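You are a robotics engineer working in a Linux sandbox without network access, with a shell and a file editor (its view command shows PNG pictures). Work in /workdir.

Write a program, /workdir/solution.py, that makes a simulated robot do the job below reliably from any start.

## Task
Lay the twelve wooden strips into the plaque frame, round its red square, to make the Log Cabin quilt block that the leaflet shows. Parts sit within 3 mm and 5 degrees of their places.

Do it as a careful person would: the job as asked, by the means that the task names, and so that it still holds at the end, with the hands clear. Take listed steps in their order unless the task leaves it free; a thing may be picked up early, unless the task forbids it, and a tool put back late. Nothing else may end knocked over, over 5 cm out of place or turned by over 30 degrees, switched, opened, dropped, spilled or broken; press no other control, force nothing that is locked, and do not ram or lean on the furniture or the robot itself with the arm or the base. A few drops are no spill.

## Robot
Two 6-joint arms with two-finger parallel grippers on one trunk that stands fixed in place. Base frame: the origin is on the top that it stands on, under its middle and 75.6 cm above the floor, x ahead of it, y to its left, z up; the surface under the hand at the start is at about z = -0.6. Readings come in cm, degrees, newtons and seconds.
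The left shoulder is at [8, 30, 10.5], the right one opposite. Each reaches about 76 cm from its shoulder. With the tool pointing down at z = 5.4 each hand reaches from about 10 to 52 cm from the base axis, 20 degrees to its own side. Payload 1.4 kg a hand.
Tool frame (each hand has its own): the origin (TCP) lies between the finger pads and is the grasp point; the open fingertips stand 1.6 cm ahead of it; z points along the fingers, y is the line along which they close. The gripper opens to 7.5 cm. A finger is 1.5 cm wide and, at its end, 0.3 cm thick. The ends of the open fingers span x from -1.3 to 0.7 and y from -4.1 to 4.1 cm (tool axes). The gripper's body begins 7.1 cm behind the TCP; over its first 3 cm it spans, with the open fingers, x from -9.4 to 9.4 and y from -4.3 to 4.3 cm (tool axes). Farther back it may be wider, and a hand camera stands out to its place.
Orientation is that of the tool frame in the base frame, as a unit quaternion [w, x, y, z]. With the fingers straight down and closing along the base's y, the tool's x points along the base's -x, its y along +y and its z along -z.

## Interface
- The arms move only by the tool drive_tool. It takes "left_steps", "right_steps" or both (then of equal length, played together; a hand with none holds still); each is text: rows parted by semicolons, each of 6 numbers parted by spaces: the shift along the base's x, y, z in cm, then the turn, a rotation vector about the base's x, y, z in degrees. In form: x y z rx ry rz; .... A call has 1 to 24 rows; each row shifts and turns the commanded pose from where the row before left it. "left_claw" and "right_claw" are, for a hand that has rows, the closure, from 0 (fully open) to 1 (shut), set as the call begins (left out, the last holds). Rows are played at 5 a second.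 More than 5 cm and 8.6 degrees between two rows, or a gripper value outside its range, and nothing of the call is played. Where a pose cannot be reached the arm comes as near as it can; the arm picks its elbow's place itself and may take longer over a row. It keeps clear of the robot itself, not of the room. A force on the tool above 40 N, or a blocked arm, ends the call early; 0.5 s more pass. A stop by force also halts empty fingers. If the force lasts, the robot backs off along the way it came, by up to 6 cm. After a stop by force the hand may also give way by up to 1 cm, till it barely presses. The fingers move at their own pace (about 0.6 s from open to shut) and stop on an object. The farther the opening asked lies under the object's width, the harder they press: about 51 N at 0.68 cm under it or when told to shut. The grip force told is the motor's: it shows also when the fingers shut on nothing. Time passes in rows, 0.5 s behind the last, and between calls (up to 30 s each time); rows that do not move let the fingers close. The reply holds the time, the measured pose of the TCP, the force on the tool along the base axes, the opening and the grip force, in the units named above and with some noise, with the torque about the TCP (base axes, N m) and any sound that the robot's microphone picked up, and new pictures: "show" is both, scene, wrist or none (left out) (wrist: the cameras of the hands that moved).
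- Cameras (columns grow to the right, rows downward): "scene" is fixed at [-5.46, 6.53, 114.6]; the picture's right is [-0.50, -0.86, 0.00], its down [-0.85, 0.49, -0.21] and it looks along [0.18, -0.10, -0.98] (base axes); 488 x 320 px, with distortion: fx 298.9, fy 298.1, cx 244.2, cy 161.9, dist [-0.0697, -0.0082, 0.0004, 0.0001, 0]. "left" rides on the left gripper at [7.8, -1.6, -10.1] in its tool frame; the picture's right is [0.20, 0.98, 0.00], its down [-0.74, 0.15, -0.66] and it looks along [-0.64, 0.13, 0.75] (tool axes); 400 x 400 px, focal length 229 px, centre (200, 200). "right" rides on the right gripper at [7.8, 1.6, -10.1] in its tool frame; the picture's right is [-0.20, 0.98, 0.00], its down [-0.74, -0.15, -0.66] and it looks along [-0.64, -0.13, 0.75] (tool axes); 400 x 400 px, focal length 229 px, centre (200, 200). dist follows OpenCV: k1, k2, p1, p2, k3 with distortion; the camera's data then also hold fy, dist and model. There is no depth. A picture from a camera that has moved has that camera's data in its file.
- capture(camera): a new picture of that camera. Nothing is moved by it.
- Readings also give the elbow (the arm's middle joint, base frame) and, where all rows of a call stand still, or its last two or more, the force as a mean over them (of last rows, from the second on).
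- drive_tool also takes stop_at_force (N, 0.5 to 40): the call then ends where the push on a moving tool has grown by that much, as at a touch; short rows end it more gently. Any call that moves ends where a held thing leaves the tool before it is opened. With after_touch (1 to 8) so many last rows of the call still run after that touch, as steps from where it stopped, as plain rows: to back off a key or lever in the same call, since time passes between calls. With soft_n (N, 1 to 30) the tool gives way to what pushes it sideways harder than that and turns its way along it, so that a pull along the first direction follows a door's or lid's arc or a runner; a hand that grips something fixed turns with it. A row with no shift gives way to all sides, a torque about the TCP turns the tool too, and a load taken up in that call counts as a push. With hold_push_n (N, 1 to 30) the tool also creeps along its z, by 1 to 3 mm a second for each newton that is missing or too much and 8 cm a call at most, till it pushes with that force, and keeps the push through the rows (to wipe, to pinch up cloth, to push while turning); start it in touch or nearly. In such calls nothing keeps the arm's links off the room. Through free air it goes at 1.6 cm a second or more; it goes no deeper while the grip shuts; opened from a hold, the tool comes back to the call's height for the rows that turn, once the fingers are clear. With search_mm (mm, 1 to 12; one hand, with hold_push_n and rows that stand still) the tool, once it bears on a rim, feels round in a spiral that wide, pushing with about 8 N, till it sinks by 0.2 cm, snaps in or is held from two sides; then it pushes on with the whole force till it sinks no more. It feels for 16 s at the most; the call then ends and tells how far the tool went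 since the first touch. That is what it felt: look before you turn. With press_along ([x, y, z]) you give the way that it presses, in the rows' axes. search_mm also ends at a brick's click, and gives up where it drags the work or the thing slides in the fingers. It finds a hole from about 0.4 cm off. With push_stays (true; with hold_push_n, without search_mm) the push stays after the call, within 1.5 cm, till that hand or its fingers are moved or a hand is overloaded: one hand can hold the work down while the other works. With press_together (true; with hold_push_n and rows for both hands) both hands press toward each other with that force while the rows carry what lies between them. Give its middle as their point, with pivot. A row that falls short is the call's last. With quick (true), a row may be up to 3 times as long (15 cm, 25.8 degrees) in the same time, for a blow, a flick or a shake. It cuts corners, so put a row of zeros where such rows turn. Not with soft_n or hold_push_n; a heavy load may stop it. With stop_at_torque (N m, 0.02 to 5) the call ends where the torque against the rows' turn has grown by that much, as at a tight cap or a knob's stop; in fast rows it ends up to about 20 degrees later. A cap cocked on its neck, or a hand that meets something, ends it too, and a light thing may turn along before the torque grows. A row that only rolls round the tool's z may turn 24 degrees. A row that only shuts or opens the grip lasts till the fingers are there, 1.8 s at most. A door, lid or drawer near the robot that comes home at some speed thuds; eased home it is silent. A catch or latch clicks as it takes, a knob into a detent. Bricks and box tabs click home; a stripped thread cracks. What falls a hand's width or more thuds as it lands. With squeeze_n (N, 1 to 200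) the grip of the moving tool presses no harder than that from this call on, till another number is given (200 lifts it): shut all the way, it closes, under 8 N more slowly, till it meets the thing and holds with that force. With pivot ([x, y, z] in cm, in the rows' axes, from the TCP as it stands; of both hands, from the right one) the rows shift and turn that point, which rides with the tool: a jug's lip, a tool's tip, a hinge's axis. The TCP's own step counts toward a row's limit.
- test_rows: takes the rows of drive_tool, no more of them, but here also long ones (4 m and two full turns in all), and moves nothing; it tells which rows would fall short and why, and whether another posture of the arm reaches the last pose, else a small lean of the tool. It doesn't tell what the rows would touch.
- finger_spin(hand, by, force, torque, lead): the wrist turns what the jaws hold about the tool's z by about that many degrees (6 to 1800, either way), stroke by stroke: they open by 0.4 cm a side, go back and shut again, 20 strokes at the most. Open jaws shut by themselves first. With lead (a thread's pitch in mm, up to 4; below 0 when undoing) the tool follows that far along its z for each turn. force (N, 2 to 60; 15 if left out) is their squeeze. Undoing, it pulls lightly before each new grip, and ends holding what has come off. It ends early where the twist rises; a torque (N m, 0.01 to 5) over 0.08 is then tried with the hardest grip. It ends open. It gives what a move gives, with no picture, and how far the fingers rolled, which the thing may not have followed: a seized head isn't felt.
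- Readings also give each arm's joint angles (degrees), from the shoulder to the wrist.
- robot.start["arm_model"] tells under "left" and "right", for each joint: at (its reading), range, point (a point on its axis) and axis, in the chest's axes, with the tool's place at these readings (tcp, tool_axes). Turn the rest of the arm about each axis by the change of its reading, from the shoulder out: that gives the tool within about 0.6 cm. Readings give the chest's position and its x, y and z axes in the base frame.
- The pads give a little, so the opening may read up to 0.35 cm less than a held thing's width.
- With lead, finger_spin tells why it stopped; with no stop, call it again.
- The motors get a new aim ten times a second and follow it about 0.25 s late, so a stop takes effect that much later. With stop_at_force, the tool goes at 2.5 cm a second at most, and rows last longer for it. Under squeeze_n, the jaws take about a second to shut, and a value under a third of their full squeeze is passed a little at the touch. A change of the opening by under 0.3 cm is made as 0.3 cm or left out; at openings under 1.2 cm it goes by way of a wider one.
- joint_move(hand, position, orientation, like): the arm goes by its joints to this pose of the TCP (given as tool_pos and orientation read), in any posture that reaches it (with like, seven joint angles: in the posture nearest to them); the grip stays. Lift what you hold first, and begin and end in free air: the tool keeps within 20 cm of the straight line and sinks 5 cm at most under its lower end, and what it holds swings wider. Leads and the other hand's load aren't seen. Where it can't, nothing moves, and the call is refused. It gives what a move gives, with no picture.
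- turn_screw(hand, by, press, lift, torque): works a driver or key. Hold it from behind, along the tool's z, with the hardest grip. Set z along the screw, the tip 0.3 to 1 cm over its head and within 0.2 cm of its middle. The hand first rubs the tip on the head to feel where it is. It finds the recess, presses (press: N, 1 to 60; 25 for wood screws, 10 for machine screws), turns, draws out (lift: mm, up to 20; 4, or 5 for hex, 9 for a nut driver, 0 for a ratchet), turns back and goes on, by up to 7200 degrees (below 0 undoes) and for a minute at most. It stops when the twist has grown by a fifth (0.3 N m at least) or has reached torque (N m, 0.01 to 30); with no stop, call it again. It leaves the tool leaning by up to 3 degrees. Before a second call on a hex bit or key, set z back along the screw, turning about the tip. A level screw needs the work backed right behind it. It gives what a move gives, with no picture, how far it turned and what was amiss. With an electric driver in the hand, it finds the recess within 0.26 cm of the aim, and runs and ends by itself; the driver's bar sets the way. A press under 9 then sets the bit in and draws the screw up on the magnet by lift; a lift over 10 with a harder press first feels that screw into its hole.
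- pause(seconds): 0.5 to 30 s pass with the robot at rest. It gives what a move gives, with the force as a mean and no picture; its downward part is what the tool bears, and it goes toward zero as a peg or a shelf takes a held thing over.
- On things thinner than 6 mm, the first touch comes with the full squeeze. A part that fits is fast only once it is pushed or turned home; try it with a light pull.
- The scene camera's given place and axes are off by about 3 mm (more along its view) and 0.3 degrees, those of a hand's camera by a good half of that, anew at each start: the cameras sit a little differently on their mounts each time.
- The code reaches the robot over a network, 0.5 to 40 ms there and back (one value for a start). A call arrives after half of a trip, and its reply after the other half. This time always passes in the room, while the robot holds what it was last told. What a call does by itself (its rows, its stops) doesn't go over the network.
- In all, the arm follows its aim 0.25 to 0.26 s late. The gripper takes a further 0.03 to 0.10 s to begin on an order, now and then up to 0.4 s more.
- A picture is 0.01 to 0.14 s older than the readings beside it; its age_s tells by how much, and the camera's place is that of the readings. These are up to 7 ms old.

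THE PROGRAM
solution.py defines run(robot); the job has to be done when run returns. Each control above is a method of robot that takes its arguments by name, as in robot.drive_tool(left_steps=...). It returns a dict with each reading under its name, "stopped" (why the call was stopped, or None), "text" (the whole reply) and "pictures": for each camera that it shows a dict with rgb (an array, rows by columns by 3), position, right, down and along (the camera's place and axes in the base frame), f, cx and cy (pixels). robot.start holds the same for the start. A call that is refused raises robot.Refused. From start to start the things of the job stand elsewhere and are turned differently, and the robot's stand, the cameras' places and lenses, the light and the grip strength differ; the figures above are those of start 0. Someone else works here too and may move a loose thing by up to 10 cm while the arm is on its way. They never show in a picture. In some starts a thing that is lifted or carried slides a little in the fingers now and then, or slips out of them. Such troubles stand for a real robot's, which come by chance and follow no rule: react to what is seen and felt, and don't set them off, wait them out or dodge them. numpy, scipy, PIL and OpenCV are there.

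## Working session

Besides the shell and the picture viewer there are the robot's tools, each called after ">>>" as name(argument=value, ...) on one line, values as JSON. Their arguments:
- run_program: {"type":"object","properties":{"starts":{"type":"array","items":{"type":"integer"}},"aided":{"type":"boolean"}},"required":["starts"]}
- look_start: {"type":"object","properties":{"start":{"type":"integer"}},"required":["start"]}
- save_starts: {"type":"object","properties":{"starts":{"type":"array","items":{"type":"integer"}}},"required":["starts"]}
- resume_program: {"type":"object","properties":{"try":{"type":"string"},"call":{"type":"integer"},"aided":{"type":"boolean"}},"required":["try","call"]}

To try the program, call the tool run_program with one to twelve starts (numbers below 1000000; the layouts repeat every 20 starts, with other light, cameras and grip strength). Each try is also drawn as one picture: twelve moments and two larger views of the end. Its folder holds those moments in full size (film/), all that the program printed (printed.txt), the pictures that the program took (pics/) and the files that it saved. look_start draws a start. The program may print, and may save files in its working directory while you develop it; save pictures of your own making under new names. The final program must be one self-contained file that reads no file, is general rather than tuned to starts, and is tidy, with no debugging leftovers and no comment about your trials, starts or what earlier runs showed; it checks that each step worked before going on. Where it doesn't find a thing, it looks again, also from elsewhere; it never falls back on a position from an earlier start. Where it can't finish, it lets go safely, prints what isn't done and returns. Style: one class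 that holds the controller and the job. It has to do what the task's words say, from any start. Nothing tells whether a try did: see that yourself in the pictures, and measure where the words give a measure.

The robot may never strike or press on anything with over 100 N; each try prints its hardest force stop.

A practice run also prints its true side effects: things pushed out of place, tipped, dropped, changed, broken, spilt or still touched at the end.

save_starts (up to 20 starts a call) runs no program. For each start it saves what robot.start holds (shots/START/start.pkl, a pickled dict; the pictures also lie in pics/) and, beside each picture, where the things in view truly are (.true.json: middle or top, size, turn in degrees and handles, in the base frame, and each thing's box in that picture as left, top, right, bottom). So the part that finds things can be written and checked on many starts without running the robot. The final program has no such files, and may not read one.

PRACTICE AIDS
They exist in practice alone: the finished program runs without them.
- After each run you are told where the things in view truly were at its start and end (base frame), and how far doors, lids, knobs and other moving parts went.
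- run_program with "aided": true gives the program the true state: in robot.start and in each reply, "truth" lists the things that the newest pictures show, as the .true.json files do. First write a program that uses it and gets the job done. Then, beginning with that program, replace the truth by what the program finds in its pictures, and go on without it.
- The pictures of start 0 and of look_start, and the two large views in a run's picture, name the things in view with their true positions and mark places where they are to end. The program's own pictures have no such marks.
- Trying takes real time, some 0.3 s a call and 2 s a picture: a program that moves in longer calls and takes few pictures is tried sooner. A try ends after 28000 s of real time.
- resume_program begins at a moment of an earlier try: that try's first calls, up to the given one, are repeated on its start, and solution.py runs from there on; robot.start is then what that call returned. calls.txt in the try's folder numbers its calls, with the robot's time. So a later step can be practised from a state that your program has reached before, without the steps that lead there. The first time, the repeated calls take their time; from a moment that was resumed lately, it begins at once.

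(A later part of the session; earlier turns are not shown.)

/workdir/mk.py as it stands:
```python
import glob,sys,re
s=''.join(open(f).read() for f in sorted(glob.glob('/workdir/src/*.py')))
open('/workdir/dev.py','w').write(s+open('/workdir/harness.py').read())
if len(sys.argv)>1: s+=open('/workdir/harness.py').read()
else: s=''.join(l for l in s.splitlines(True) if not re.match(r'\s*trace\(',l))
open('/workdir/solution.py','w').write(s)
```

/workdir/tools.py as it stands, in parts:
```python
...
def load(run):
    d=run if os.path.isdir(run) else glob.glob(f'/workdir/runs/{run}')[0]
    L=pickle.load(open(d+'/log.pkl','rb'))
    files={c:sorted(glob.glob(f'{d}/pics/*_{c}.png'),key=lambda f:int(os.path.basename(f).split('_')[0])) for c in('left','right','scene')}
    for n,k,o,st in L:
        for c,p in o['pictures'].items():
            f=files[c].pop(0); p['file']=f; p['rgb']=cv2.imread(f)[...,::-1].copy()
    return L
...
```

View /workdir/runs/023_start560011/film.png

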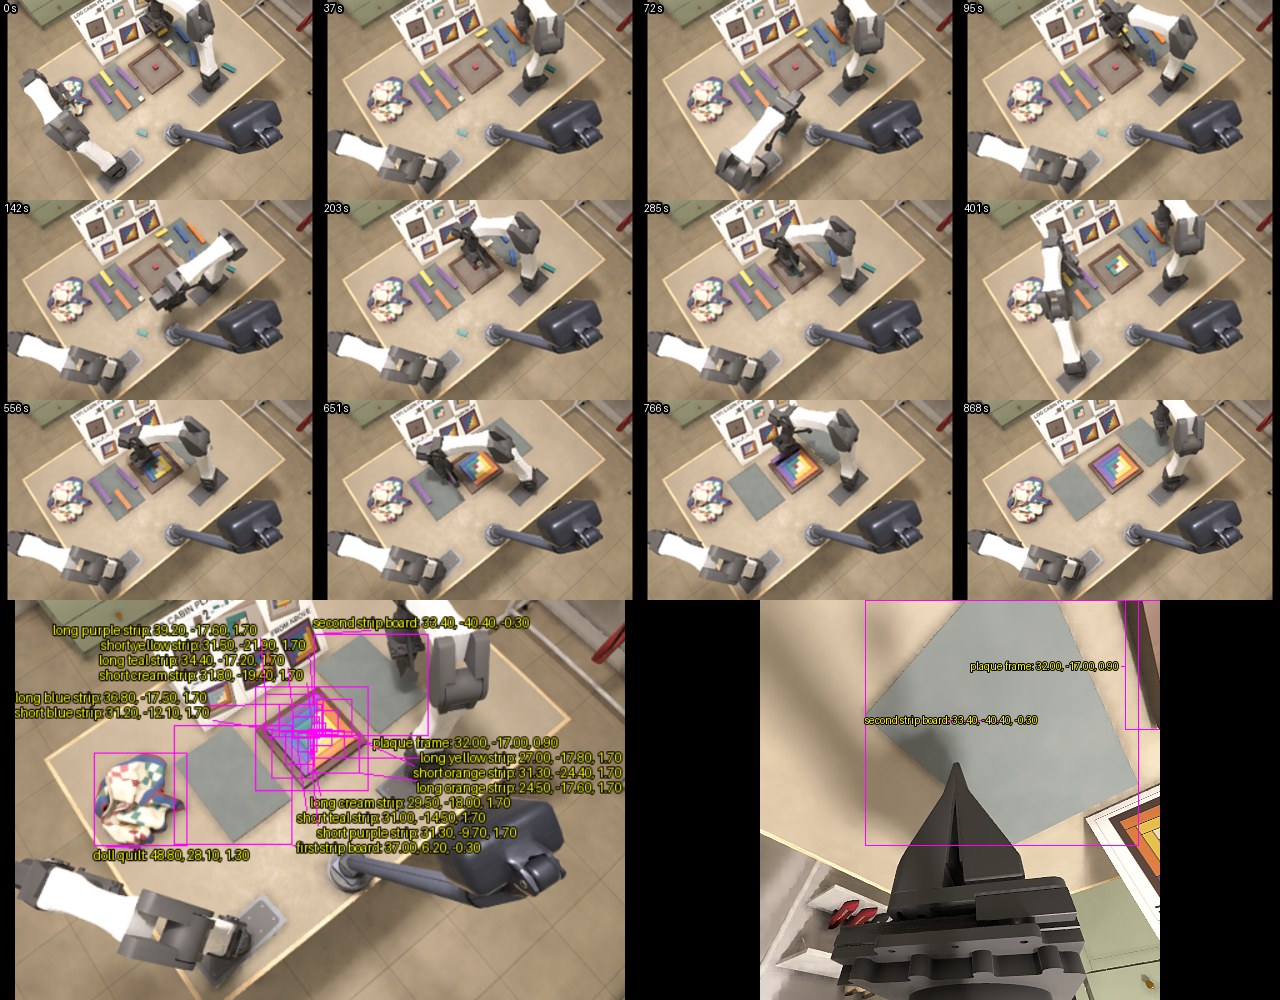

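>>> run_program(starts=[14560,66280,250740,481900,27116,93857,156398,377219,604480,715301,842662,968123])

```text
start 14560: the program ran to its end; ended at 691 s after 530 calls; force stops 0; side effects: none; picture: runs/024_start14560/film.png
truly, at the start (base frame, cm): plaque frame middle [23.7, -18.2, 1.1], turned -94.0 degrees; short cream strip middle [21.9, 9.0, 1.1], turned -21.0 degrees; long cream strip middle [17.4, -43.2, 1.1], turned -126.0 degrees; short teal strip middle [2.5, 9.8, 0.3], turned 32.0 degrees; long teal strip middle [-2.3, -49.2, 0.3], turned 83.0 degrees; short yellow strip middle [34.8, -33.9, 0.7], turned -171.0 degrees; long yellow strip middle [36.7, 2.7, 1.1], turned -6.0 degrees; short blue strip middle [16.9, -36.5, 1.1], turned -6.0 degrees; long blue strip middle [30.8, -43.9, 1.1], turned -6.0 degrees; short orange strip middle [22.2, 4.2, 1.1], turned -6.0 degrees; long orange strip middle [30.2, -51.7, 1.1], turned 0.0 degrees; short purple strip middle [33.7, -3.0, 1.1], turned -6.0 degrees; long purple strip middle [33.7, 9.1, 1.1], turned -6.0 degrees; doll quilt middle [40.9, 25.3, 1.5], its own corners [[38.6, 29.2, -0.5], [30.9, 16.7, 0.7], [46.0, 15.9, -0.5], [43.3, 34.0, -0.1]], 28% lying open; second strip board middle [24.2, -43.3, -0.2], turned -96.0 degrees; first strip board middle [28.8, 3.5, -0.2], turned -96.0 degrees
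truly, at the end (base frame, cm): plaque frame middle [23.7, -18.2, 1.1], turned -94.0 degrees; short cream strip middle [23.4, -20.6, 1.9], turned -95.0 degrees; long cream strip middle [21.1, -19.2, 1.9], turned -95.0 degrees; short teal strip middle [22.6, -15.7, 1.9], turned -5.0 degrees; long teal strip middle [26.0, -18.4, 1.9], turned -95.0 degrees; short yellow strip middle [23.2, -23.1, 1.9], turned 175.0 degrees; long yellow strip middle [18.6, -19.0, 1.9], turned 86.0 degrees; short blue strip middle [22.7, -13.3, 1.9], turned -4.0 degrees; long blue strip middle [28.4, -18.6, 1.9], turned 85.0 degrees; short orange strip middle [23.1, -25.5, 1.9], turned 175.0 degrees; long orange strip middle [16.2, -18.9, 1.9], turned 86.0 degrees; short purple strip middle [22.9, -10.8, 1.9], turned -5.0 degrees; long purple strip middle [30.9, -18.8, 1.9], turned 86.0 degrees; second strip board middle [24.2, -43.3, -0.2], turned -96.0 degrees; doll quilt middle [40.9, 25.3, 1.5], its own corners [[38.6, 29.2, -0.5], [30.9, 16.7, 0.7], [46.0, 15.9, -0.5], [43.3, 34.0, -0.1]], 28% lying open; log cabin leaflet middle [52.4, -20.7, 12.7], turned -94.0 degrees
All twelve strips are in their places.

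start 66280: the program ran to its end; ended at 724 s after 554 calls; force stops 0; side effects: none; picture: runs/024_start66280/film.png
truly, at the start (base frame, cm): plaque frame middle [23.7, -18.2, 1.3], turned -94.0 degrees; short cream strip middle [21.9, 9.0, 1.3], turned -21.0 degrees; long cream strip middle [17.4, -43.2, 1.3], turned -126.0 degrees; short teal strip middle [2.5, 9.8, 0.5], turned 32.0 degrees; long teal strip middle [-2.3, -49.2, 0.5], turned 83.0 degrees; short yellow strip middle [34.8, -33.9, 1.0], turned -171.0 degrees; long yellow strip middle [36.7, 2.7, 1.3], turned -6.0 degrees; short blue strip middle [16.9, -36.5, 1.3], turned -6.0 degrees; long blue strip middle [30.8, -43.9, 1.3], turned -6.0 degrees; short orange strip middle [22.2, 4.2, 1.3], turned -6.0 degrees; long orange strip middle [30.2, -51.7, 1.3], turned 0.0 degrees; short purple strip middle [33.7, -3.0, 1.3], turned -6.0 degrees; long purple strip middle [33.7, 9.1, 1.3], turned -6.0 degrees; doll quilt middle [40.9, 25.3, 1.8], its own corners [[38.6, 29.2, -0.2], [30.9, 16.7, 1.0], [46.0, 15.9, -0.2], [43.3, 34.0, 0.2]], 28% lying open; second strip board middle [24.2, -43.3, 0.1], turned -96.0 degrees; first strip board middle [28.8, 3.5, 0.1], turned -96.0 degrees
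truly, at the end (base frame, cm): plaque frame middle [23.7, -18.2, 1.3], turned -94.0 degrees; short cream strip middle [23.5, -20.6, 2.1], turned -5.0 degrees; long cream strip middle [21.2, -19.1, 2.1], turned -94.0 degrees; short teal strip middle [22.7, -15.6, 2.1], turned -4.0 degrees; long teal strip middle [26.1, -18.3, 2.1], turned -95.0 degrees; short yellow strip middle [23.2, -23.0, 2.1], turned 176.0 degrees; long yellow strip middle [18.7, -19.0, 2.1], turned 85.0 degrees; short blue strip middle [22.8, -13.2, 2.1], turned -4.0 degrees; long blue strip middle [28.5, -18.6, 2.1], turned 85.0 degrees; short orange strip middle [23.1, -25.5, 2.1], turned 175.0 degrees; long orange strip middle [16.3, -18.9, 2.1], turned 85.0 degrees; short purple strip middle [22.9, -10.8, 2.1], turned -4.0 degrees; long purple strip middle [31.0, -18.7, 2.1], turned 86.0 degrees; second strip board middle [24.2, -43.3, 0.1], turned -96.0 degrees; doll quilt middle [40.9, 25.3, 1.8], its own corners [[38.6, 29.2, -0.2], [30.9, 16.7, 1.0], [46.0, 15.9, -0.2], [43.3, 34.0, 0.2]], 28% lying open; log cabin leaflet middle [53.1, -20.4, 12.9], turned -93.0 degrees
The short blue strip has slipped out of the fingers; looking for it.
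The short purple strip has slid down in the fingers; putting it back.
The short purple strip has slipped out of the fingers; looking for it.
All twelve strips are in their places.

start 250740: the program ran to its end; ended at 743 s after 571 calls; force stops 0; side effects: none; picture: runs/024_start250740/film.png
truly, at the start (base frame, cm): plaque frame middle [22.2, 17.2, 0.9], turned -94.0 degrees; short cream strip middle [20.4, 44.4, 0.9], turned -21.0 degrees; long cream strip middle [15.9, -7.9, 0.9], turned -126.0 degrees; short teal strip middle [1.0, 45.1, 0.1], turned 32.0 degrees; long teal strip middle [-3.8, -13.8, 0.1], turned 83.0 degrees; short yellow strip middle [33.3, 1.4, 0.5], turned -171.0 degrees; long yellow strip middle [35.2, 38.0, 0.9], turned -6.0 degrees; short blue strip middle [15.4, -1.2, 0.9], turned -6.0 degrees; long blue strip middle [29.3, -8.6, 0.9], turned -6.0 degrees; short orange strip middle [20.7, 39.5, 0.9], turned -6.0 degrees; long orange strip middle [28.7, -16.4, 0.9], turned 0.0 degrees; short purple strip middle [32.2, 32.3, 0.9], turned -6.0 degrees; long purple strip middle [32.2, 44.4, 0.9], turned -6.0 degrees; log cabin leaflet middle [50.7, 14.5, 12.5], turned -94.0 degrees; first strip board middle [27.3, 38.8, -0.4], turned -96.0 degrees; second strip board middle [22.7, -7.9, -0.4], turned -96.0 degrees
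truly, at the end (base frame, cm): plaque frame middle [22.2, 17.2, 0.9], turned -94.0 degrees; short cream strip middle [22.0, 14.8, 1.7], turned -95.0 degrees; long cream strip middle [19.7, 16.1, 1.7], turned -94.0 degrees; short teal strip middle [21.2, 19.7, 1.7], turned 175.0 degrees; long teal strip middle [24.6, 16.9, 1.7], turned 85.0 degrees; short yellow strip middle [21.7, 12.3, 1.7], turned 175.0 degrees; long yellow strip middle [17.2, 16.3, 1.7], turned -95.0 degrees; short blue strip middle [21.3, 22.1, 1.7], turned 175.0 degrees; long blue strip middle [27.0, 16.7, 1.7], turned -95.0 degrees; short orange strip middle [21.5, 9.8, 1.7], turned -5.0 degrees; long orange strip middle [14.7, 16.5, 1.7], turned 85.0 degrees; short purple strip middle [21.4, 24.5, 1.7], turned -5.0 degrees; long purple strip middle [29.5, 16.6, 1.7], turned -94.0 degrees; first strip board middle [27.3, 38.8, -0.4], turned -96.0 degrees; doll quilt middle [39.4, 60.7, 1.3], its own corners [[37.1, 64.5, -0.7], [29.4, 52.0, 0.5], [44.5, 51.2, -0.7], [41.8, 69.4, -0.3]], 28% lying open; second strip board middle [22.7, -7.9, -0.4], turned -96.0 degrees
All twelve strips are in their places.

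start 481900: the program ran to its end; ended at 761 s after 571 calls; force stops 0; side effects: none; picture: runs/024_start481900/film.png
truly, at the start (base frame, cm): plaque frame middle [23.7, -18.2, 1.2], turned -94.0 degrees; short cream strip middle [21.9, 9.0, 1.2], turned -21.0 degrees; long cream strip middle [17.4, -43.2, 1.2], turned -126.0 degrees; short teal strip middle [2.5, 9.8, 0.4], turned 32.0 degrees; long teal strip middle [-2.3, -49.2, 0.4], turned 83.0 degrees; short yellow strip middle [34.8, -33.9, 0.9], turned -171.0 degrees; long yellow strip middle [36.7, 2.7, 1.2], turned -6.0 degrees; short blue strip middle [16.9, -36.5, 1.2], turned -6.0 degrees; long blue strip middle [30.8, -43.9, 1.2], turned -6.0 degrees; short orange strip middle [22.2, 4.2, 1.2], turned -6.0 degrees; long orange strip middle [30.2, -51.7, 1.2], turned 0.0 degrees; short purple strip middle [33.7, -3.0, 1.2], turned -6.0 degrees; long purple strip middle [33.7, 9.1, 1.2], turned -6.0 degrees; doll quilt middle [40.9, 25.3, 1.7], its own corners [[38.6, 29.2, -0.3], [30.9, 16.7, 0.9], [46.0, 15.9, -0.3], [43.3, 34.0, 0.1]], 28% lying open; second strip board middle [24.2, -43.3, 0.0], turned -96.0 degrees; first strip board middle [28.8, 3.5, 0.0], turned -96.0 degrees
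truly, at the end (base frame, cm): plaque frame middle [23.7, -18.2, 1.2], turned -94.0 degrees; short cream strip middle [23.5, -20.6, 2.0], turned -4.0 degrees; long cream strip middle [21.2, -19.2, 2.0], turned -94.0 degrees; short teal strip middle [22.7, -15.6, 2.0], turned -4.0 degrees; long teal strip middle [26.1, -18.4, 2.0], turned -94.0 degrees; short yellow strip middle [23.3, -23.0, 2.0], turned 176.0 degrees; long yellow strip middle [18.7, -19.0, 2.0], turned 85.0 degrees; short blue strip middle [22.8, -13.2, 2.0], turned -4.0 degrees; long blue strip middle [28.5, -18.6, 2.0], turned 86.0 degrees; short orange strip middle [23.0, -25.5, 2.0], turned 176.0 degrees; long orange strip middle [16.2, -18.9, 2.0], turned 85.0 degrees; short purple strip middle [23.0, -10.8, 2.0], turned -5.0 degrees; long purple strip middle [30.9, -18.8, 2.0], turned 86.0 degrees; second strip board middle [24.2, -43.3, 0.0], turned -96.0 degrees; doll quilt middle [40.9, 25.3, 1.7], its own corners [[38.6, 29.2, -0.3], [30.9, 16.7, 0.9], [46.0, 15.9, -0.3], [43.3, 34.0, 0.1]], 28% lying open; log cabin leaflet middle [54.1, -20.2, 12.8], turned -91.0 degrees
All twelve strips are in their places.

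start 27116: the program ran to its end; ended at 797 s after 618 calls; force stops 0; side effects: none; picture: runs/024_start27116/film.png
truly, at the start (base frame, cm): plaque frame middle [34.0, -11.0, 1.5], turned 19.0 degrees; short cream strip middle [26.2, 5.2, 1.5], turned 170.0 degrees; long cream strip middle [32.2, -37.5, 1.5], turned -44.0 degrees; short teal strip middle [22.8, 20.7, 1.5], turned -10.0 degrees; long teal strip middle [23.8, -45.0, 1.2], turned -148.0 degrees; short yellow strip middle [46.5, -26.9, 1.5], turned 5.0 degrees; long yellow strip middle [41.6, 13.9, 1.5], turned 5.0 degrees; short blue strip middle [29.5, -28.4, 1.5], turned 5.0 degrees; long blue strip middle [42.2, -32.9, 1.5], turned 169.0 degrees; short orange strip middle [27.0, 12.5, 1.5], turned 5.0 degrees; long orange strip middle [43.9, -39.1, 1.5], turned 5.0 degrees; short purple strip middle [39.7, 7.7, 1.5], turned 5.0 degrees; long purple strip middle [37.4, 19.5, 1.5], turned 5.0 degrees; doll quilt middle [41.5, 36.9, 1.9], its own corners [[38.5, 40.2, -0.1], [33.2, 26.5, 1.1], [48.2, 28.6, -0.1], [42.1, 45.8, 0.4]], 28% lying open; second strip board middle [37.9, -33.7, 0.3], turned -85.0 degrees; first strip board middle [33.7, 13.1, 0.3], turned -85.0 degrees
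truly, at the end (base frame, cm): plaque frame middle [34.0, -11.0, 1.5], turned 19.0 degrees; short cream strip middle [34.8, -13.3, 2.3], turned 19.0 degrees; long cream strip middle [32.1, -12.9, 2.3], turned 109.0 degrees; short teal strip middle [32.1, -9.1, 2.3], turned -161.0 degrees; long teal strip middle [36.3, -10.3, 2.3], turned -71.0 degrees; short yellow strip middle [35.6, -15.6, 2.3], turned 19.0 degrees; long yellow strip middle [29.8, -13.8, 2.3], turned -71.0 degrees; short blue strip middle [31.2, -6.9, 2.3], turned 19.0 degrees; long blue strip middle [38.6, -9.5, 2.3], turned -71.0 degrees; short orange strip middle [36.4, -18.0, 2.3], turned 19.0 degrees; long orange strip middle [27.5, -14.6, 2.3], turned 109.0 degrees; short purple strip middle [30.4, -4.6, 2.3], turned 19.0 degrees; long purple strip middle [40.9, -8.7, 2.3], turned -71.0 degrees; second strip board middle [37.9, -33.7, 0.3], turned -85.0 degrees; doll quilt middle [41.5, 36.9, 1.9], its own corners [[38.5, 40.2, -0.1], [33.2, 26.5, 1.1], [48.2, 28.6, -0.1], [42.1, 45.8, 0.4]], 28% lying open; first strip board middle [33.7, 13.1, 0.3], turned -85.0 degrees
The long blue strip has slipped out of the fingers; looking for it.
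The short orange strip has slipped out of the fingers; looking for it.
All twelve strips are in their places.

start 93857: the program ran to its end; ended at 704 s after 558 calls; force stops 0; side effects: none; picture: runs/024_start93857/film.png
truly, at the start (base frame, cm): plaque frame middle [29.5, -14.9, 1.2], turned 170.0 degrees; short cream strip middle [26.1, 0.5, 1.2], turned -64.0 degrees; long cream strip middle [33.1, -48.2, 0.8], turned -180.0 degrees; short teal strip middle [11.5, 13.0, 0.4], turned 116.0 degrees; long teal strip middle [24.0, -41.3, 1.2], turned 31.0 degrees; short yellow strip middle [44.4, -32.0, 1.2], turned 0.0 degrees; long yellow strip middle [43.1, 9.0, 1.2], turned 0.0 degrees; short blue strip middle [27.3, -32.1, 1.2], turned 0.0 degrees; long blue strip middle [41.9, -38.1, 1.2], turned 0.0 degrees; short orange strip middle [28.5, 8.9, 1.2], turned 0.0 degrees; long orange strip middle [40.7, -44.1, 1.2], turned 0.0 degrees; short purple strip middle [40.6, 2.9, 1.2], turned 0.0 degrees; long purple strip middle [39.4, 14.9, 1.2], turned 0.0 degrees; doll quilt middle [45.0, 31.9, 1.7], its own corners [[42.3, 35.5, -0.3], [35.9, 22.2, 0.9], [51.0, 23.0, -0.3], [46.4, 40.8, 0.1]], 28% lying open; second strip board middle [35.2, -38.1, 0.0], turned -90.0 degrees; first strip board middle [35.2, 8.9, 0.0], turned -90.0 degrees
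truly, at the end (base frame, cm): plaque frame middle [29.5, -14.9, 1.2], turned 170.0 degrees; short cream strip middle [29.1, -17.2, 2.0], turned -100.0 degrees; long cream strip middle [26.9, -15.6, 2.0], turned -100.0 degrees; short teal strip middle [28.8, -12.3, 2.0], turned -10.0 degrees; long teal strip middle [31.9, -15.3, 2.0], turned 80.0 degrees; short yellow strip middle [28.7, -19.7, 2.0], turned -10.0 degrees; long yellow strip middle [24.5, -15.2, 2.0], turned -100.0 degrees; short blue strip middle [29.2, -9.9, 2.0], turned -10.0 degrees; long blue strip middle [34.3, -15.8, 2.0], turned 80.0 degrees; short orange strip middle [28.2, -22.1, 2.0], turned -10.0 degrees; long orange strip middle [22.1, -14.8, 2.0], turned 80.0 degrees; short purple strip middle [29.5, -7.5, 2.0], turned -11.0 degrees; long purple strip middle [36.7, -16.2, 2.0], turned -100.0 degrees; second strip board middle [35.2, -38.1, 0.0], turned -90.0 degrees; doll quilt middle [45.0, 31.9, 1.7], its own corners [[42.3, 35.5, -0.3], [35.9, 22.2, 0.9], [51.0, 23.0, -0.3], [46.4, 40.8, 0.1]], 28% lying open; first strip board middle [35.2, 8.9, 0.0], turned -90.0 degrees
All twelve strips are in their places.

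start 156398: the program ran to its end; ended at 783 s after 607 calls; force stops 0; side effects: none; picture: runs/024_start156398/film.png
truly, at the start (base frame, cm): plaque frame middle [31.5, -15.4, 0.8], turned -84.0 degrees; short cream strip middle [26.3, 2.9, 0.8], turned 98.0 degrees; long cream strip middle [24.3, -37.8, 0.8], turned -3.0 degrees; short teal strip middle [14.2, 20.7, 0.0], turned -127.0 degrees; long teal strip middle [25.0, -47.5, 0.7], turned -41.0 degrees; short yellow strip middle [44.1, -32.7, 0.8], turned -3.0 degrees; long yellow strip middle [44.8, 8.3, 0.8], turned -3.0 degrees; short blue strip middle [27.1, -32.0, 0.8], turned -3.0 degrees; long blue strip middle [37.9, -39.7, 0.8], turned -177.0 degrees; short orange strip middle [31.3, 4.8, 0.8], turned 77.0 degrees; long orange strip middle [39.9, -44.6, 0.8], turned -3.0 degrees; short purple strip middle [42.1, 2.4, 0.8], turned -3.0 degrees; long purple strip middle [41.4, 14.4, 0.8], turned -3.0 degrees; doll quilt middle [47.8, 31.1, 1.2], its own corners [[45.3, 34.8, -0.8], [38.2, 21.9, 0.5], [53.4, 21.9, -0.7], [49.6, 39.9, -0.3]], 28% lying open; second strip board middle [34.7, -38.3, -0.4], turned -93.0 degrees; first strip board middle [36.9, 8.6, -0.4], turned -93.0 degrees
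truly, at the end (base frame, cm): plaque frame middle [31.5, -15.4, 0.8], turned -84.0 degrees; short cream strip middle [31.7, -17.8, 1.6], turned 6.0 degrees; long cream strip middle [29.2, -16.9, 1.6], turned 96.0 degrees; short teal strip middle [30.1, -13.1, 1.6], turned -174.0 degrees; long teal strip middle [33.9, -15.2, 1.6], turned 96.0 degrees; short yellow strip middle [32.0, -20.3, 1.6], turned 6.0 degrees; long yellow strip middle [26.8, -17.1, 1.6], turned -85.0 degrees; short blue strip middle [29.8, -10.7, 1.6], turned 6.0 degrees; long blue strip middle [36.3, -15.0, 1.6], turned -84.0 degrees; short orange strip middle [32.2, -22.8, 1.6], turned 6.0 degrees; long orange strip middle [24.3, -17.4, 1.6], turned 96.0 degrees; short purple strip middle [29.5, -8.3, 1.6], turned 5.0 degrees; long purple strip middle [38.7, -14.7, 1.6], turned -84.0 degrees; second strip board middle [34.7, -38.3, -0.4], turned -93.0 degrees; doll quilt middle [47.8, 31.1, 1.2], its own corners [[45.3, 34.8, -0.8], [38.2, 21.9, 0.5], [53.4, 21.9, -0.7], [49.6, 39.9, -0.3]], 28% lying open; first strip board middle [36.9, 8.6, -0.4], turned -93.0 degrees
All twelve strips are in their places.

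start 377219: the program ran to its end; ended at 745 s after 589 calls; force stops 0; side effects: none; picture: runs/024_start377219/film.png
truly, at the start (base frame, cm): plaque frame middle [32.9, -17.8, 0.8], turned -86.0 degrees; short cream strip middle [19.8, -4.4, 0.5], turned 172.0 degrees; long cream strip middle [32.3, -43.3, 0.8], turned 175.0 degrees; short teal strip middle [17.7, 12.7, 0.5], turned -81.0 degrees; long teal strip middle [11.3, -46.0, 0.0], turned 101.0 degrees; short yellow strip middle [44.4, -35.1, 0.8], turned 4.0 degrees; long yellow strip middle [40.1, 4.9, 0.8], turned -2.0 degrees; short blue strip middle [26.1, -34.6, 0.8], turned -9.0 degrees; long blue strip middle [42.4, -41.2, 0.8], turned 4.0 degrees; short orange strip middle [25.5, 5.3, 0.8], turned -2.0 degrees; long orange strip middle [42.7, -50.8, 0.7], turned 152.0 degrees; short purple strip middle [37.5, -1.0, 0.8], turned -2.0 degrees; long purple strip middle [36.6, 11.0, 0.8], turned -2.0 degrees; doll quilt middle [40.6, 28.8, 1.3], its own corners [[37.6, 32.2, -0.7], [32.2, 18.5, 0.5], [47.2, 20.3, -0.7], [41.4, 37.7, -0.3]], 28% lying open; second strip board middle [35.7, -41.7, -0.4], turned -86.0 degrees; log cabin leaflet middle [59.4, -16.4, 12.4], turned -86.0 degrees
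truly, at the end (base frame, cm): plaque frame middle [32.9, -17.8, 0.8], turned -86.0 degrees; short cream strip middle [33.1, -20.2, 1.6], turned 95.0 degrees; long cream strip middle [30.6, -19.2, 1.6], turned -86.0 degrees; short teal strip middle [31.5, -15.5, 1.6], turned -176.0 degrees; long teal strip middle [35.3, -17.6, 1.6], turned -86.0 degrees; short yellow strip middle [33.3, -22.6, 1.6], turned 4.0 degrees; long yellow strip middle [28.1, -19.4, 1.6], turned 94.0 degrees; short blue strip middle [31.3, -13.1, 1.6], turned 4.0 degrees; long blue strip middle [37.7, -17.5, 1.6], turned 94.0 degrees; short orange strip middle [33.4, -25.2, 1.6], turned 4.0 degrees; long orange strip middle [25.6, -19.6, 1.6], turned -86.0 degrees; short purple strip middle [31.0, -10.6, 1.6], turned 4.0 degrees; long purple strip middle [40.1, -17.2, 1.6], turned 94.0 degrees; second strip board middle [35.7, -41.7, -0.4], turned -86.0 degrees; doll quilt middle [40.6, 28.8, 1.3], its own corners [[37.6, 32.2, -0.7], [32.2, 18.5, 0.5], [47.2, 20.3, -0.7], [41.4, 37.7, -0.3]], 28% lying open; first strip board middle [32.2, 5.2, -0.4], turned -92.0 degrees
The long yellow strip has slid down in the fingers; putting it back.
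The long yellow strip has slid down in the fingers; putting it back.
All twelve strips are in their places.

start 604480: the program ran to its end; ended at 722 s after 570 calls; force stops 0; side effects: none; picture: runs/024_start604480/film.png
truly, at the start (base frame, cm): plaque frame middle [29.1, -13.7, 0.7], turned -94.0 degrees; short cream strip middle [27.3, 13.5, 0.7], turned -21.0 degrees; long cream strip middle [22.9, -38.7, 0.7], turned -126.0 degrees; short teal strip middle [8.0, 14.3, -0.1], turned 32.0 degrees; long teal strip middle [3.1, -44.7, -0.1], turned 83.0 degrees; short yellow strip middle [40.3, -29.4, 0.4], turned -171.0 degrees; long yellow strip middle [42.2, 7.2, 0.7], turned -6.0 degrees; short blue strip middle [22.4, -32.0, 0.7], turned -6.0 degrees; long blue strip middle [36.3, -39.4, 0.7], turned -6.0 degrees; short orange strip middle [27.6, 8.7, 0.7], turned -6.0 degrees; long orange strip middle [35.6, -47.2, 0.7], turned 0.0 degrees; short purple strip middle [39.2, 1.5, 0.7], turned -6.0 degrees; long purple strip middle [39.1, 13.5, 0.7], turned -6.0 degrees; doll quilt middle [46.4, 29.8, 1.1], its own corners [[44.1, 33.7, -0.9], [36.4, 21.1, 0.3], [51.5, 20.4, -0.9], [48.7, 38.5, -0.4]], 28% lying open; second strip board middle [29.6, -38.8, -0.5], turned -96.0 degrees; log cabin leaflet middle [57.6, -16.4, 12.3], turned -94.0 degrees
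truly, at the end (base frame, cm): plaque frame middle [29.1, -13.7, 0.7], turned -94.0 degrees; short cream strip middle [28.9, -16.1, 1.5], turned -94.0 degrees; long cream strip middle [26.6, -14.7, 1.5], turned -94.0 degrees; short teal strip middle [28.1, -11.2, 1.5], turned -5.0 degrees; long teal strip middle [31.5, -13.9, 1.5], turned -94.0 degrees; short yellow strip middle [28.7, -18.6, 1.5], turned 175.0 degrees; long yellow strip middle [24.2, -14.6, 1.5], turned 85.0 degrees; short blue strip middle [28.2, -8.8, 1.5], turned -5.0 degrees; long blue strip middle [33.9, -14.2, 1.5], turned 86.0 degrees; short orange strip middle [28.5, -21.1, 1.5], turned 175.0 degrees; long orange strip middle [21.7, -14.4, 1.5], turned 85.0 degrees; short purple strip middle [28.4, -6.4, 1.5], turned -4.0 degrees; long purple strip middle [36.4, -14.3, 1.5], turned -95.0 degrees; second strip board middle [29.6, -38.8, -0.5], turned -96.0 degrees; doll quilt middle [46.4, 29.8, 1.1], its own corners [[44.1, 33.7, -0.9], [36.4, 21.1, 0.3], [51.5, 20.4, -0.9], [48.7, 38.5, -0.4]], 28% lying open; first strip board middle [34.3, 8.0, -0.5], turned -96.0 degrees
All twelve strips are in their places.

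start 715301: the program ran to its end; ended at 748 s after 574 calls; force stops 0; side effects: none; picture: runs/024_start715301/film.png
truly, at the start (base frame, cm): plaque frame middle [24.2, -11.9, 1.5], turned -9.0 degrees; short cream strip middle [23.6, 4.2, 1.5], turned -4.0 degrees; short teal strip middle [12.7, 17.0, 0.7], turned 116.0 degrees; long teal strip middle [10.2, -42.5, 0.7], turned 38.0 degrees; short yellow strip middle [41.6, -32.3, 1.5], turned -4.0 degrees; long yellow strip middle [43.5, 8.7, 1.5], turned -4.0 degrees; short blue strip middle [18.7, -31.6, 1.5], turned 0.0 degrees; long blue strip middle [38.7, -38.1, 1.5], turned -4.0 degrees; short orange strip middle [28.9, 9.8, 1.5], turned -4.0 degrees; long orange strip middle [37.1, -43.9, 1.5], turned -4.0 degrees; short purple strip middle [33.9, 3.0, 1.5], turned 172.0 degrees; long purple strip middle [40.3, 15.0, 1.5], turned -4.0 degrees; doll quilt middle [47.2, 31.4, 1.9], its own corners [[44.8, 35.2, -0.1], [37.4, 22.5, 1.1], [52.5, 22.1, -0.1], [49.3, 40.2, 0.4]], 28% lying open; second strip board middle [32.1, -37.5, 0.3], turned -94.0 degrees; first strip board middle [35.6, 9.3, 0.3], turned -94.0 degrees; log cabin leaflet middle [59.5, -16.2, 13.1], turned -93.0 degrees
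truly, at the end (base frame, cm): plaque frame middle [29.3, -15.9, 1.5], turned -9.0 degrees; short cream strip middle [28.9, -18.3, 2.3], turned 171.0 degrees; long cream strip middle [26.7, -16.7, 2.3], turned 81.0 degrees; short teal strip middle [28.5, -13.3, 2.3], turned -9.0 degrees; long teal strip middle [31.7, -16.3, 2.3], turned -99.0 degrees; short yellow strip middle [28.5, -20.8, 2.3], turned -9.0 degrees; long yellow strip middle [24.3, -16.4, 2.3], turned -99.0 degrees; short blue strip middle [28.8, -11.0, 2.3], turned -9.0 degrees; long blue strip middle [34.1, -16.8, 2.3], turned 81.0 degrees; short orange strip middle [28.1, -23.2, 2.3], turned 171.0 degrees; long orange strip middle [21.8, -16.0, 2.3], turned 81.0 degrees; short purple strip middle [29.2, -8.6, 2.3], turned 171.0 degrees; long purple strip middle [36.4, -17.1, 2.3], turned -99.0 degrees; second strip board middle [32.1, -37.6, 0.3], turned -94.0 degrees; doll quilt middle [47.2, 31.4, 1.9], its own corners [[44.8, 35.2, -0.1], [37.4, 22.5, 1.1], [52.5, 22.1, -0.1], [49.3, 40.2, 0.4]], 28% lying open; first strip board middle [35.6, 9.3, 0.3], turned -94.0 degrees
All twelve strips are in their places.

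start 842662: the program ran to its end; ended at 685 s after 534 calls; force stops 0; side effects: none; picture: runs/024_start842662/film.png
truly, at the start (base frame, cm): plaque frame middle [34.0, -15.3, 0.7], turned -84.0 degrees; short cream strip middle [29.5, 2.3, 0.7], turned -135.0 degrees; long cream strip middle [27.8, -41.8, 0.7], turned 119.0 degrees; short teal strip middle [14.1, 18.9, -0.1], turned 104.0 degrees; long teal strip middle [26.8, -49.1, 0.4], turned 126.0 degrees; short yellow strip middle [47.3, -32.5, 0.7], turned 13.0 degrees; long yellow strip middle [41.9, 8.1, 0.7], turned 7.0 degrees; short blue strip middle [35.4, -30.4, 0.2], turned -163.0 degrees; long blue strip middle [46.2, -38.9, 0.7], turned 13.0 degrees; short orange strip middle [27.4, 6.3, 0.7], turned 7.0 degrees; long orange strip middle [43.7, -50.5, 0.4], turned 46.0 degrees; short purple strip middle [40.2, 1.8, 0.7], turned 7.0 degrees; long purple strip middle [40.7, 12.9, 0.7], turned -180.0 degrees; doll quilt middle [41.0, 31.1, 1.1], its own corners [[37.9, 34.3, -0.9], [33.2, 20.4, 0.3], [48.1, 23.0, -0.9], [41.4, 40.1, -0.5]], 28% lying open; second strip board middle [39.6, -40.3, -0.6], turned -77.0 degrees; first strip board middle [34.0, 7.1, -0.6], turned -83.0 degrees
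truly, at the end (base frame, cm): plaque frame middle [34.0, -15.3, 0.7], turned -84.0 degrees; short cream strip middle [34.2, -17.7, 1.5], turned 96.0 degrees; long cream strip middle [31.7, -16.7, 1.5], turned -84.0 degrees; short teal strip middle [32.5, -13.0, 1.5], turned 6.0 degrees; long teal strip middle [36.4, -15.1, 1.5], turned -84.0 degrees; short yellow strip middle [34.4, -20.1, 1.5], turned 6.0 degrees; long yellow strip middle [29.3, -17.0, 1.5], turned 96.0 degrees; short blue strip middle [32.2, -10.6, 1.5], turned -174.0 degrees; long blue strip middle [38.8, -14.8, 1.5], turned 96.0 degrees; short orange strip middle [34.7, -22.6, 1.5], turned 6.0 degrees; long orange strip middle [26.8, -17.3, 1.5], turned 96.0 degrees; short purple strip middle [31.9, -8.1, 1.5], turned 5.0 degrees; long purple strip middle [41.3, -14.5, 1.5], turned 96.0 degrees; second strip board middle [39.6, -40.3, -0.6], turned -77.0 degrees; doll quilt middle [41.0, 31.1, 1.1], its own corners [[37.9, 34.3, -0.9], [33.2, 20.4, 0.3], [48.1, 23.0, -0.9], [41.4, 40.1, -0.5]], 28% lying open; first strip board middle [34.0, 7.1, -0.6], turned -83.0 degrees
All twelve strips are in their places.

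start 968123: the program ran to its end; ended at 734 s after 584 calls; force stops 0; side effects: none; picture: runs/024_start968123/film.png
truly, at the start (base frame, cm): plaque frame middle [27.0, -16.0, 0.7], turned 179.0 degrees; short cream strip middle [22.6, -0.8, 0.7], turned -102.0 degrees; long cream strip middle [18.8, -37.5, 0.7], turned -4.0 degrees; short teal strip middle [20.3, 17.7, 0.3], turned 168.0 degrees; long teal strip middle [17.8, -47.4, 0.7], turned 11.0 degrees; short yellow strip middle [38.7, -36.4, 0.7], turned -6.0 degrees; long yellow strip middle [40.7, 5.2, 0.7], turned -5.0 degrees; short blue strip middle [27.6, -34.0, 0.7], turned 133.0 degrees; long blue strip middle [35.6, -42.1, 0.7], turned -6.0 degrees; short orange strip middle [20.7, 7.1, 0.7], turned 169.0 degrees; long orange strip middle [33.8, -47.9, 0.7], turned -6.0 degrees; short purple strip middle [37.7, -0.5, 0.7], turned -5.0 degrees; long purple strip middle [37.6, 11.5, 0.7], turned -5.0 degrees; doll quilt middle [44.8, 27.9, 1.2], its own corners [[42.4, 31.7, -0.8], [34.8, 19.1, 0.4], [49.9, 18.5, -0.8], [47.0, 36.6, -0.4]], 28% lying open; log cabin leaflet middle [56.0, -19.8, 12.3], turned -95.0 degrees; second strip board middle [29.0, -41.3, -0.5], turned -96.0 degrees
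truly, at the end (base frame, cm): plaque frame middle [27.0, -16.0, 0.7], turned 179.0 degrees; short cream strip middle [27.0, -18.4, 1.5], turned -91.0 degrees; long cream strip middle [24.6, -17.2, 1.5], turned 89.0 degrees; short teal strip middle [25.9, -13.6, 1.5], turned -1.0 degrees; long teal strip middle [29.4, -16.1, 1.5], turned 89.0 degrees; short yellow strip middle [26.9, -20.9, 1.5], turned -1.0 degrees; long yellow strip middle [22.1, -17.2, 1.5], turned 88.0 degrees; short blue strip middle [25.9, -11.2, 1.5], turned 179.0 degrees; long blue strip middle [31.8, -16.2, 1.5], turned 89.0 degrees; short orange strip middle [26.8, -23.4, 1.5], turned -1.0 degrees; long orange strip middle [19.6, -17.2, 1.5], turned 89.0 degrees; short purple strip middle [25.9, -8.7, 1.5], turned -1.0 degrees; long purple strip middle [34.2, -16.2, 1.5], turned 89.0 degrees; second strip board middle [29.0, -41.3, -0.5], turned -96.0 degrees; doll quilt middle [44.8, 27.9, 1.2], its own corners [[42.4, 31.7, -0.8], [34.8, 19.1, 0.4], [49.9, 18.5, -0.8], [47.0, 36.6, -0.4]], 28% lying open; log cabin leaflet middle [56.0, -19.8, 12.3], turned -95.0 degrees
All twelve strips are in their places.
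```

```bash
cd /workdir
python3 - <<'E'
import pickle,glob,json
for r in sorted(glob.glob('runs/0*/log.pkl')):
    n=int(r.split('start')[1].split('/')[0])
    if int(r[5:8])<12: continue
    L=pickle.load(open(r,'rb'))
    last=None;out=[]
    for i,e in enumerate(L):
        rep=e[2]
        if isinstance(rep,dict) and rep.get('truth'):
            for t in rep['truth']:
                if 'leaflet' in t['name']:
                    c=t['centre']
                    if last is None or max(abs(a-b) for a,b in zip(c,last))>.12: out.append((i,c)); last=c; T=t
    if len(out)>1: print(r,out)
print(T)
E
```

```text
runs/014_start64/log.pkl [(0, [61.5, -12.6, 13.0]), (980, [61.7, -12.6, 13.0]), (982, [62.0, -12.7, 13.0]), (983, [62.2, -12.7, 13.0])]
runs/015_start80/log.pkl [(1, [52.2, -20.8, 13.0]), (100, [52.8, -20.5, 13.0]), (131, [53.9, -20.8, 13.0]), (133, [54.2, -20.8, 13.0]), (138, [54.4, -20.9, 13.0])]
{'name': 'log cabin leaflet', 'centre': [50.7, 14.5, 12.5], 'size': [42.0, 19.3, 26.5], 'yaw': -94.0, 'tilt': 0, 'foot_top_z': [-0.8, 25.8]}
```

```bash
cd /workdir && python3 mk.py dbg && cat harness.py | head -60
```

```text
import pickle as _pk, time as _tm, copy as _cp
class _Proxy:
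    def __init__(s, r):
        s._r=r; s.start=r.start; s.Refused=r.Refused; s.log=[]; s.job=None; s.npic=0; s.ncall=0; s.truth={}; s._add('start',{},r.start)
    def _add(s,n,k,o):
        o=dict(o); o['pictures']={c:{a:b for a,b in p.items() if a!='rgb'} for c,p in o.get('pictures',{}).items()}
        if n!='start': s.npic+=len(o['pictures']); s.ncall+=1
        for t in o.get('truth',[]): s.truth[t['name']]=t
        st=None
        if s.job is not None and n=='capture':
            st=_cp.deepcopy({a:b for a,b in vars(s.job).items() if a not in('robot','reading','views','ground','mosaic')})
        s.log.append((n,k,o,st))
    def __getattr__(s,n):
        f=getattr(s._r,n)
        def g(**k):
            o=f(**k); s._add(n,k,o)
            if n=='drive_tool':
                odd={a:b for a,b in o.items() if not(a.startswith(('left_','right_','chest','time','text','pictures','truth')) or 'allow' in a or a=='stops so far' or b is None)}
                if odd: trace('  !!',odd)
            return o
        return g
_TR=[]; _P=[None]
def trace(*a):
    p=_P[0]
    f=lambda x: np.array2string(x,precision=2,suppress_small=True,max_line_width=300) if isinstance(x,np.ndarray) else ('%.2f'%x if isinstance(x,(float,np.floating)) else str(x))
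    line=' '.join(f(x) for x in a)
    if p is None: print(line); return
    _TR.append(f'[c{p.ncall} p{p.npic-1}] '+line)
def truth(name):
    t=_P[0] and (_P[0].truth.get(name) or _P[0].truth.get(name+' strip'))
    return f"<{t['centre']} y{t['yaw']} t{t['tilt']}>" if t else ''
def run(robot):
    p=_P[0]=_Proxy(robot); t0=_tm.time(); c0=_tm.process_time()
    try:
        p.job=LogCabin(p); p.job.work()
    finally:
        trace('real',_tm.time()-t0,'cpu',_tm.process_time()-c0)
        _pk.dump(p.log,open('log.pkl','wb')); open('trace.txt','w').write('\n'.join(_TR)+'\n')
```

```bash
cd /workdir && cat > lf.py <<'E'
import pickle,sys,numpy as np
from scipy.spatial.transform import Rotation as R
np.set_printoptions(precision=1,suppress=True,linewidth=200)
L=pickle.load(open(f'runs/{sys.argv[1]}/log.pkl','rb'))
for i in range(int(sys.argv[2]),int(sys.argv[3])):
    n,k,o,_=L[i]
    if n=='drive_tool':
        h='left' if 'left_steps' in k else 'right'
        M=R.from_quat(np.roll(o[h+'_orientation'],-1)).as_matrix()
        print(i,h[0],np.array(o[h+'_tool_pos']),'x',M[:,0],'z',M[:,2],'F',np.array(o[h+'_wrist_force']).round(0),len(k[h+'_steps'].split(';')),end=' ')
    elif n=='capture':
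        print([t['centre'] for t in o['truth'] if 'leaflet' in t['name']])
E
python3 lf.py 015_start80 86 141
```

```text
[]
87 r [  5.6 -45.2  12.3] x [ 1.   0.2 -0. ] z [-0. -0. -1.] F [-1. -0.  0.] 15 []
89 r [ 15.4 -41.6  12.1] x [ 0.6  0.8 -0. ] z [-0. -0. -1.] F [-1.  0.  0.] 11 []
91 r [ 20.9 -32.7  12.3] x [-0.  1. -0.] z [ 0. -0. -1.] F [0. 0. 0.] 11 [[52.2, -20.8, 13.0]]
93 r [ 19.4 -22.6  12.2] x [-0.7  0.7 -0. ] z [ 0. -0. -1.] F [ 0. -0. -0.] 11 []
95 r [ -3.6 -49.3  12.2] x [-0.5  0.9  0. ] z [-0.  0. -1.] F [ 1. -0. -0.] 24 96 r [ -3.6 -49.3  12.2] x [-0.5  0.9  0. ] z [-0.  0. -1.] F [1. 1. 0.] 1 []
99 r [ 39.8 -33.6  10. ] x [-1.  -0.3 -0. ] z [ 0. -0. -1.] F [-2.  0. -0.] 24 100 r [19.2 10.7  8.3] x [-0.3 -0.9 -0.1] z [ 0.   0.1 -1. ] F [-0. -1. -0.] 22 [[52.8, -20.5, 13.0]]
103 r [21.5  9.8  6.2] x [-0.3 -0.9 -0. ] z [ 0.  0. -1.] F [-0. -2.  0.] 7 [[52.8, -20.5, 13.0]]
106 r [22.   9.7  5. ] x [-0.3 -0.9 -0. ] z [ 0.  0. -1.] F [2. 5. 0.] 4 107 r [21.9  9.7  3.9] x [-0.3 -0.9 -0. ] z [ 0.  0. -1.] F [0. 2. 0.] 3 108 r [21.9  9.5  3.9] x [-0.3 -0.9 -0. ] z [ 0.  0. -1.] F [ 1. -0. -0.] 3 109 r [22.   9.6  7. ] x [-0.3 -0.9 -0. ] z [ 0.  0. -1.] F [-1. -0. -1.] 4 [[52.8, -20.5, 13.0]]
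111 r [ 27.2 -25.7   7.8] x [-0.3  1.  -0. ] z [ 0. -0. -1.] F [1. 0. 1.] 24 112 r [ 27.1 -25.7   7.8] x [-0.3  1.  -0. ] z [ 0. -0. -1.] F [-0.  0.  0.] 3 113 r [ 27.1 -25.6   7.8] x [-0.3  1.  -0. ] z [ 0. -0. -1.] F [-1. -0. -1.] 3 114 r [ 29.4 -20.8  12.1] x [-0.9 -0.4 -0. ] z [ 0. -0. -1.] F [-1. -1. -1.] 17 [[52.8, -20.5, 13.0]]
116 r [ 27.4 -23.5  12.4] x [-0.3 -1.   0. ] z [ 0. -0. -1.] F [ 1. -0.  0.] 11 [[52.8, -20.5, 13.0]]
119 r [ 26.6 -20.8   9.9] x [-1.  -0.3 -0. ] z [ 0.  0. -1.] F [1. 1. 0.] 13 [[52.8, -20.5, 13.0]]
122 r [ 27.4 -23.6   7. ] x [-1.  -0.3 -0. ] z [ 0. -0. -1.] F [2. 2. 1.] 8 [[52.8, -20.5, 13.0]]
125 r [ 27.3 -23.7   6. ] x [-1.  -0.3 -0. ] z [ 0. -0. -1.] F [1. 0. 0.] 3 126 r [ 27.4 -23.6   4.8] x [-1.  -0.3 -0. ] z [ 0. -0. -1.] F [-1. -0. -0.] 3 127 r [ 27.3 -23.6   4.8] x [-1.  -0.3 -0. ] z [ 0. -0. -1.] F [-0.  1. -1.] 3 128 r [ 27.1 -23.8   7.5] x [-1.  -0.3 -0. ] z [ 0. -0. -1.] F [-0.  0. -1.] 5 [[52.8, -20.5, 13.0]]
131 r [ 39.9 -16.2   6.9] x [-1.  -0.  -0.1] z [ 0.   0.7 -0.7] F [-1.  0.  1.] 13 [[53.9, -20.8, 13.0]]
133 r [ 40.1 -16.2   6.6] x [-1.  -0.  -0.1] z [ 0.   0.7 -0.7] F [-0. -0.  0.] 8 134 r [ 40.  -16.2   6.7] x [-1.  -0.  -0.1] z [ 0.   0.8 -0.7] F [-0.  1.  0.] 3 135 r [ 40.  -16.1   6.9] x [-1.  -0.  -0.1] z [ 0.   0.8 -0.7] F [-1. -1.  1.] 3 136 r [ 39.9 -18.3   8.3] x [-1.  -0.  -0.1] z [ 0.   0.8 -0.7] F [-0.  0.  0.] 5 138 r [ 39.6 -11.1  10.2] x [-0.9 -0.3 -0.3] z [ 0.4 -0.6 -0.7] F [-0. -1.  0.] 19 [[54.4, -20.9, 13.0]]
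```

```bash
cd /workdir && cat > lc.py <<'E'
# leaflet clearance of the gripper along logged moves: lc.py GLOB [limit]
import pickle,sys,glob,numpy as np,itertools as it
from scipy.spatial.transform import Rotation as R
np.set_printoptions(precision=1,suppress=True,linewidth=200)
P=np.array([(x,y,z) for x in(-9.4,9.4) for y in(-4.3,4.3) for z in(-7.1,-10.1)]+[(0,0,1.6)])
def clear(p,M,T):
    a=np.radians(T['yaw']+90); n=np.array([np.cos(a),np.sin(a),0]); s=np.array([-n[1],n[0],0])
    q=P@M.T+p-np.array([*T['centre'][:2],T['foot_top_z'][0]])
    d=(-9.65+q[:,2]*np.tan(np.radians(28))-q@n)*np.cos(np.radians(28))
    return np.maximum(np.maximum(d,abs(q@s)-21),q[:,2]-26.5).min()
for r in sorted(glob.glob(f'runs/{sys.argv[1]}/log.pkl')):
    L=pickle.load(open(r,'rb'))
    T=next((t for e in L if isinstance(e[2],dict) for t in e[2].get('truth',[]) if 'leaflet' in t['name']),None)
    if T is None: continue
    last=L[0][2]; out=[]
    for i,(n,k,o,_) in enumerate(L):
        if n!='drive_tool': continue
        h='left' if 'left_steps' in k else 'right'
        p=np.array(last[h+'_tool_pos']); M=R.from_quat(np.roll(last[h+'_orientation'],-1)).as_matrix(); c=[(clear(p,M,T),p)]
        for row in k[h+'_steps'].split(';'):
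            v=np.array(row.split(),float); p=p+v[:3]; M=R.from_rotvec(v[3:],degrees=True).as_matrix()@M; c.append((clear(p,M,T),p))
        m=min(c,key=lambda a:a[0]); mid=m[0]<min(c[0][0],c[-1][0])-.2 or len(c)==25
        if mid or c[-1][0]<=m[0]+.05: out.append((m[0],i,'mid' if mid else 'end',m[1]))
        last=o
    out.sort(key=lambda a:a[0])
    if out[0][0]<float(sys.argv[2]): print(r[5:-8],T['centre'][0],' | '.join(f'{d:.1f} c{i} {w} {p.round().astype(int)}' for d,i,w,p in out[:4]))
E
export OMP_NUM_THREADS=1; python3 lc.py '0[12][1245]_*' 2.5
```

```text
012_start40 52.2 1.7 c232 end [ 35 -34   3] | 1.8 c231 end [ 35 -34   3] | 1.8 c230 end [ 35 -34   3] | 2.5 c229 end [ 35 -34   5]
014_start64 61.5 0.9 c984 end [50 -9  2] | 1.2 c981 end [51 -9  3] | 1.2 c982 end [51 -9  3] | 1.2 c979 end [51 -9  3]
014_start67 58.5 2.3 c984 end [ 41 -18   4] | 2.3 c985 end [ 41 -18   4] | 3.0 c983 end [ 41 -18   6] | 3.2 c980 end [ 41 -18   6]
015_start80 52.2 -3.8 c133 end [ 39 -17   2] | -2.2 c131 end [ 39 -17   6] | -2.1 c134 end [ 40 -16   7] | -2.1 c135 end [ 40 -16   7]
015_start82 62.2 2.1 c126 end [ 48 -16   3] | 2.2 c125 end [ 48 -16   3] | 2.8 c124 end [ 48 -16   5] | 3.3 c121 end [ 48 -16   6]
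021_start100 50.7 1.9 c251 end [33  2  2] | 2.0 c250 end [33  2  3] | 2.0 c249 end [33  2  3] | 2.0 c248 end [33  2  3]
021_start280 50.7 2.0 c268 end [33  2  3] | 2.0 c263 end [33  2  3] | 2.0 c264 end [33  2  3] | 2.5 c222 mid [36 16  7]
021_start7020 50.7 1.9 c277 end [33  2  3] | 2.0 c276 end [33  2  3] | 2.0 c275 end [33  2  3] | 2.6 c234 mid [36 16  7]
```

```bash
cd /workdir && sed -i 's/^    out.sort(key/    if len(sys.argv)>3: out=[a for a in out if a[2]==sys.argv[3]]\n    out.sort(key/' lc.py; export OMP_NUM_THREADS=1; python3 lc.py '0[12][1245]_*' 3.5 mid; grep -n "def arc" -A 11 src/10_arm.py; sed -n '/def route/,/def travel/p' src/10_arm.py
```

```text
015_start80 52.2 0.2 c100 mid [ 41 -23  10] | 0.9 c99 mid [ 40 -34  10] | 3.7 c633 mid [ 39 -26   5] | 4.1 c544 mid [ 40 -23   6]
021_start100 50.7 2.9 c216 mid [36 16  7] | 3.0 c215 mid [36 19  7] | 5.3 c33 mid [ 38 -10  13] | 5.7 c269 mid [34 30  8]
021_start280 50.7 2.5 c222 mid [36 16  7] | 2.6 c221 mid [37 18  7] | 5.4 c33 mid [ 38 -10  13] | 5.7 c288 mid [34 30  8]
021_start7020 50.7 2.6 c234 mid [36 16  7] | 2.7 c233 mid [36 18  7] | 5.2 c33 mid [ 39 -10  12] | 5.7 c305 mid [34 30  8]
119:    def arc(self, hand, start, end):
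120-        """Poses along which the joints turn evenly and the height changes evenly."""
121-        first, last = self.inverse(hand, start), self.inverse(hand, end)
122-        count = int(abs(last - first).max() / 12) + 1
123-        poses = []
124-        for part in np.arange(1, count + 1) / count:
125-            pose = self.forward(hand, first + part * (last - first))
126-            pose[2, 3] = start[2, 3] + part * (end[2, 3] - start[2, 3])
127-            poses.append(pose)
128-        return poses
129-
130-    def outlook(self, hand, point, roll=0.0):
    def route(self, hand, goal):
        """Poses that lead up, across clear of the trunk, and down to a goal."""
        start, end = (self.eased(hand, raised(pose, max(0, self.belief[2] + CRUISE - pose[2, 3])))
                      for pose in (self.tool(hand), goal))
        rest = self.rest_pose(hand)
        rest[2, 3] = end[2, 3]
        ways = [self.arc(hand, start, end), self.arc(hand, start, rest) + self.arc(hand, rest, end)]
        rooms = [min(2.0, *(self.room(hand, pose, FULL_GAP) for pose in way)) for way in ways]
        return [start, *ways[int(rooms[1] > rooms[0] + 0.3)], goal]

    def travel(self, hand, goal, **options):
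```

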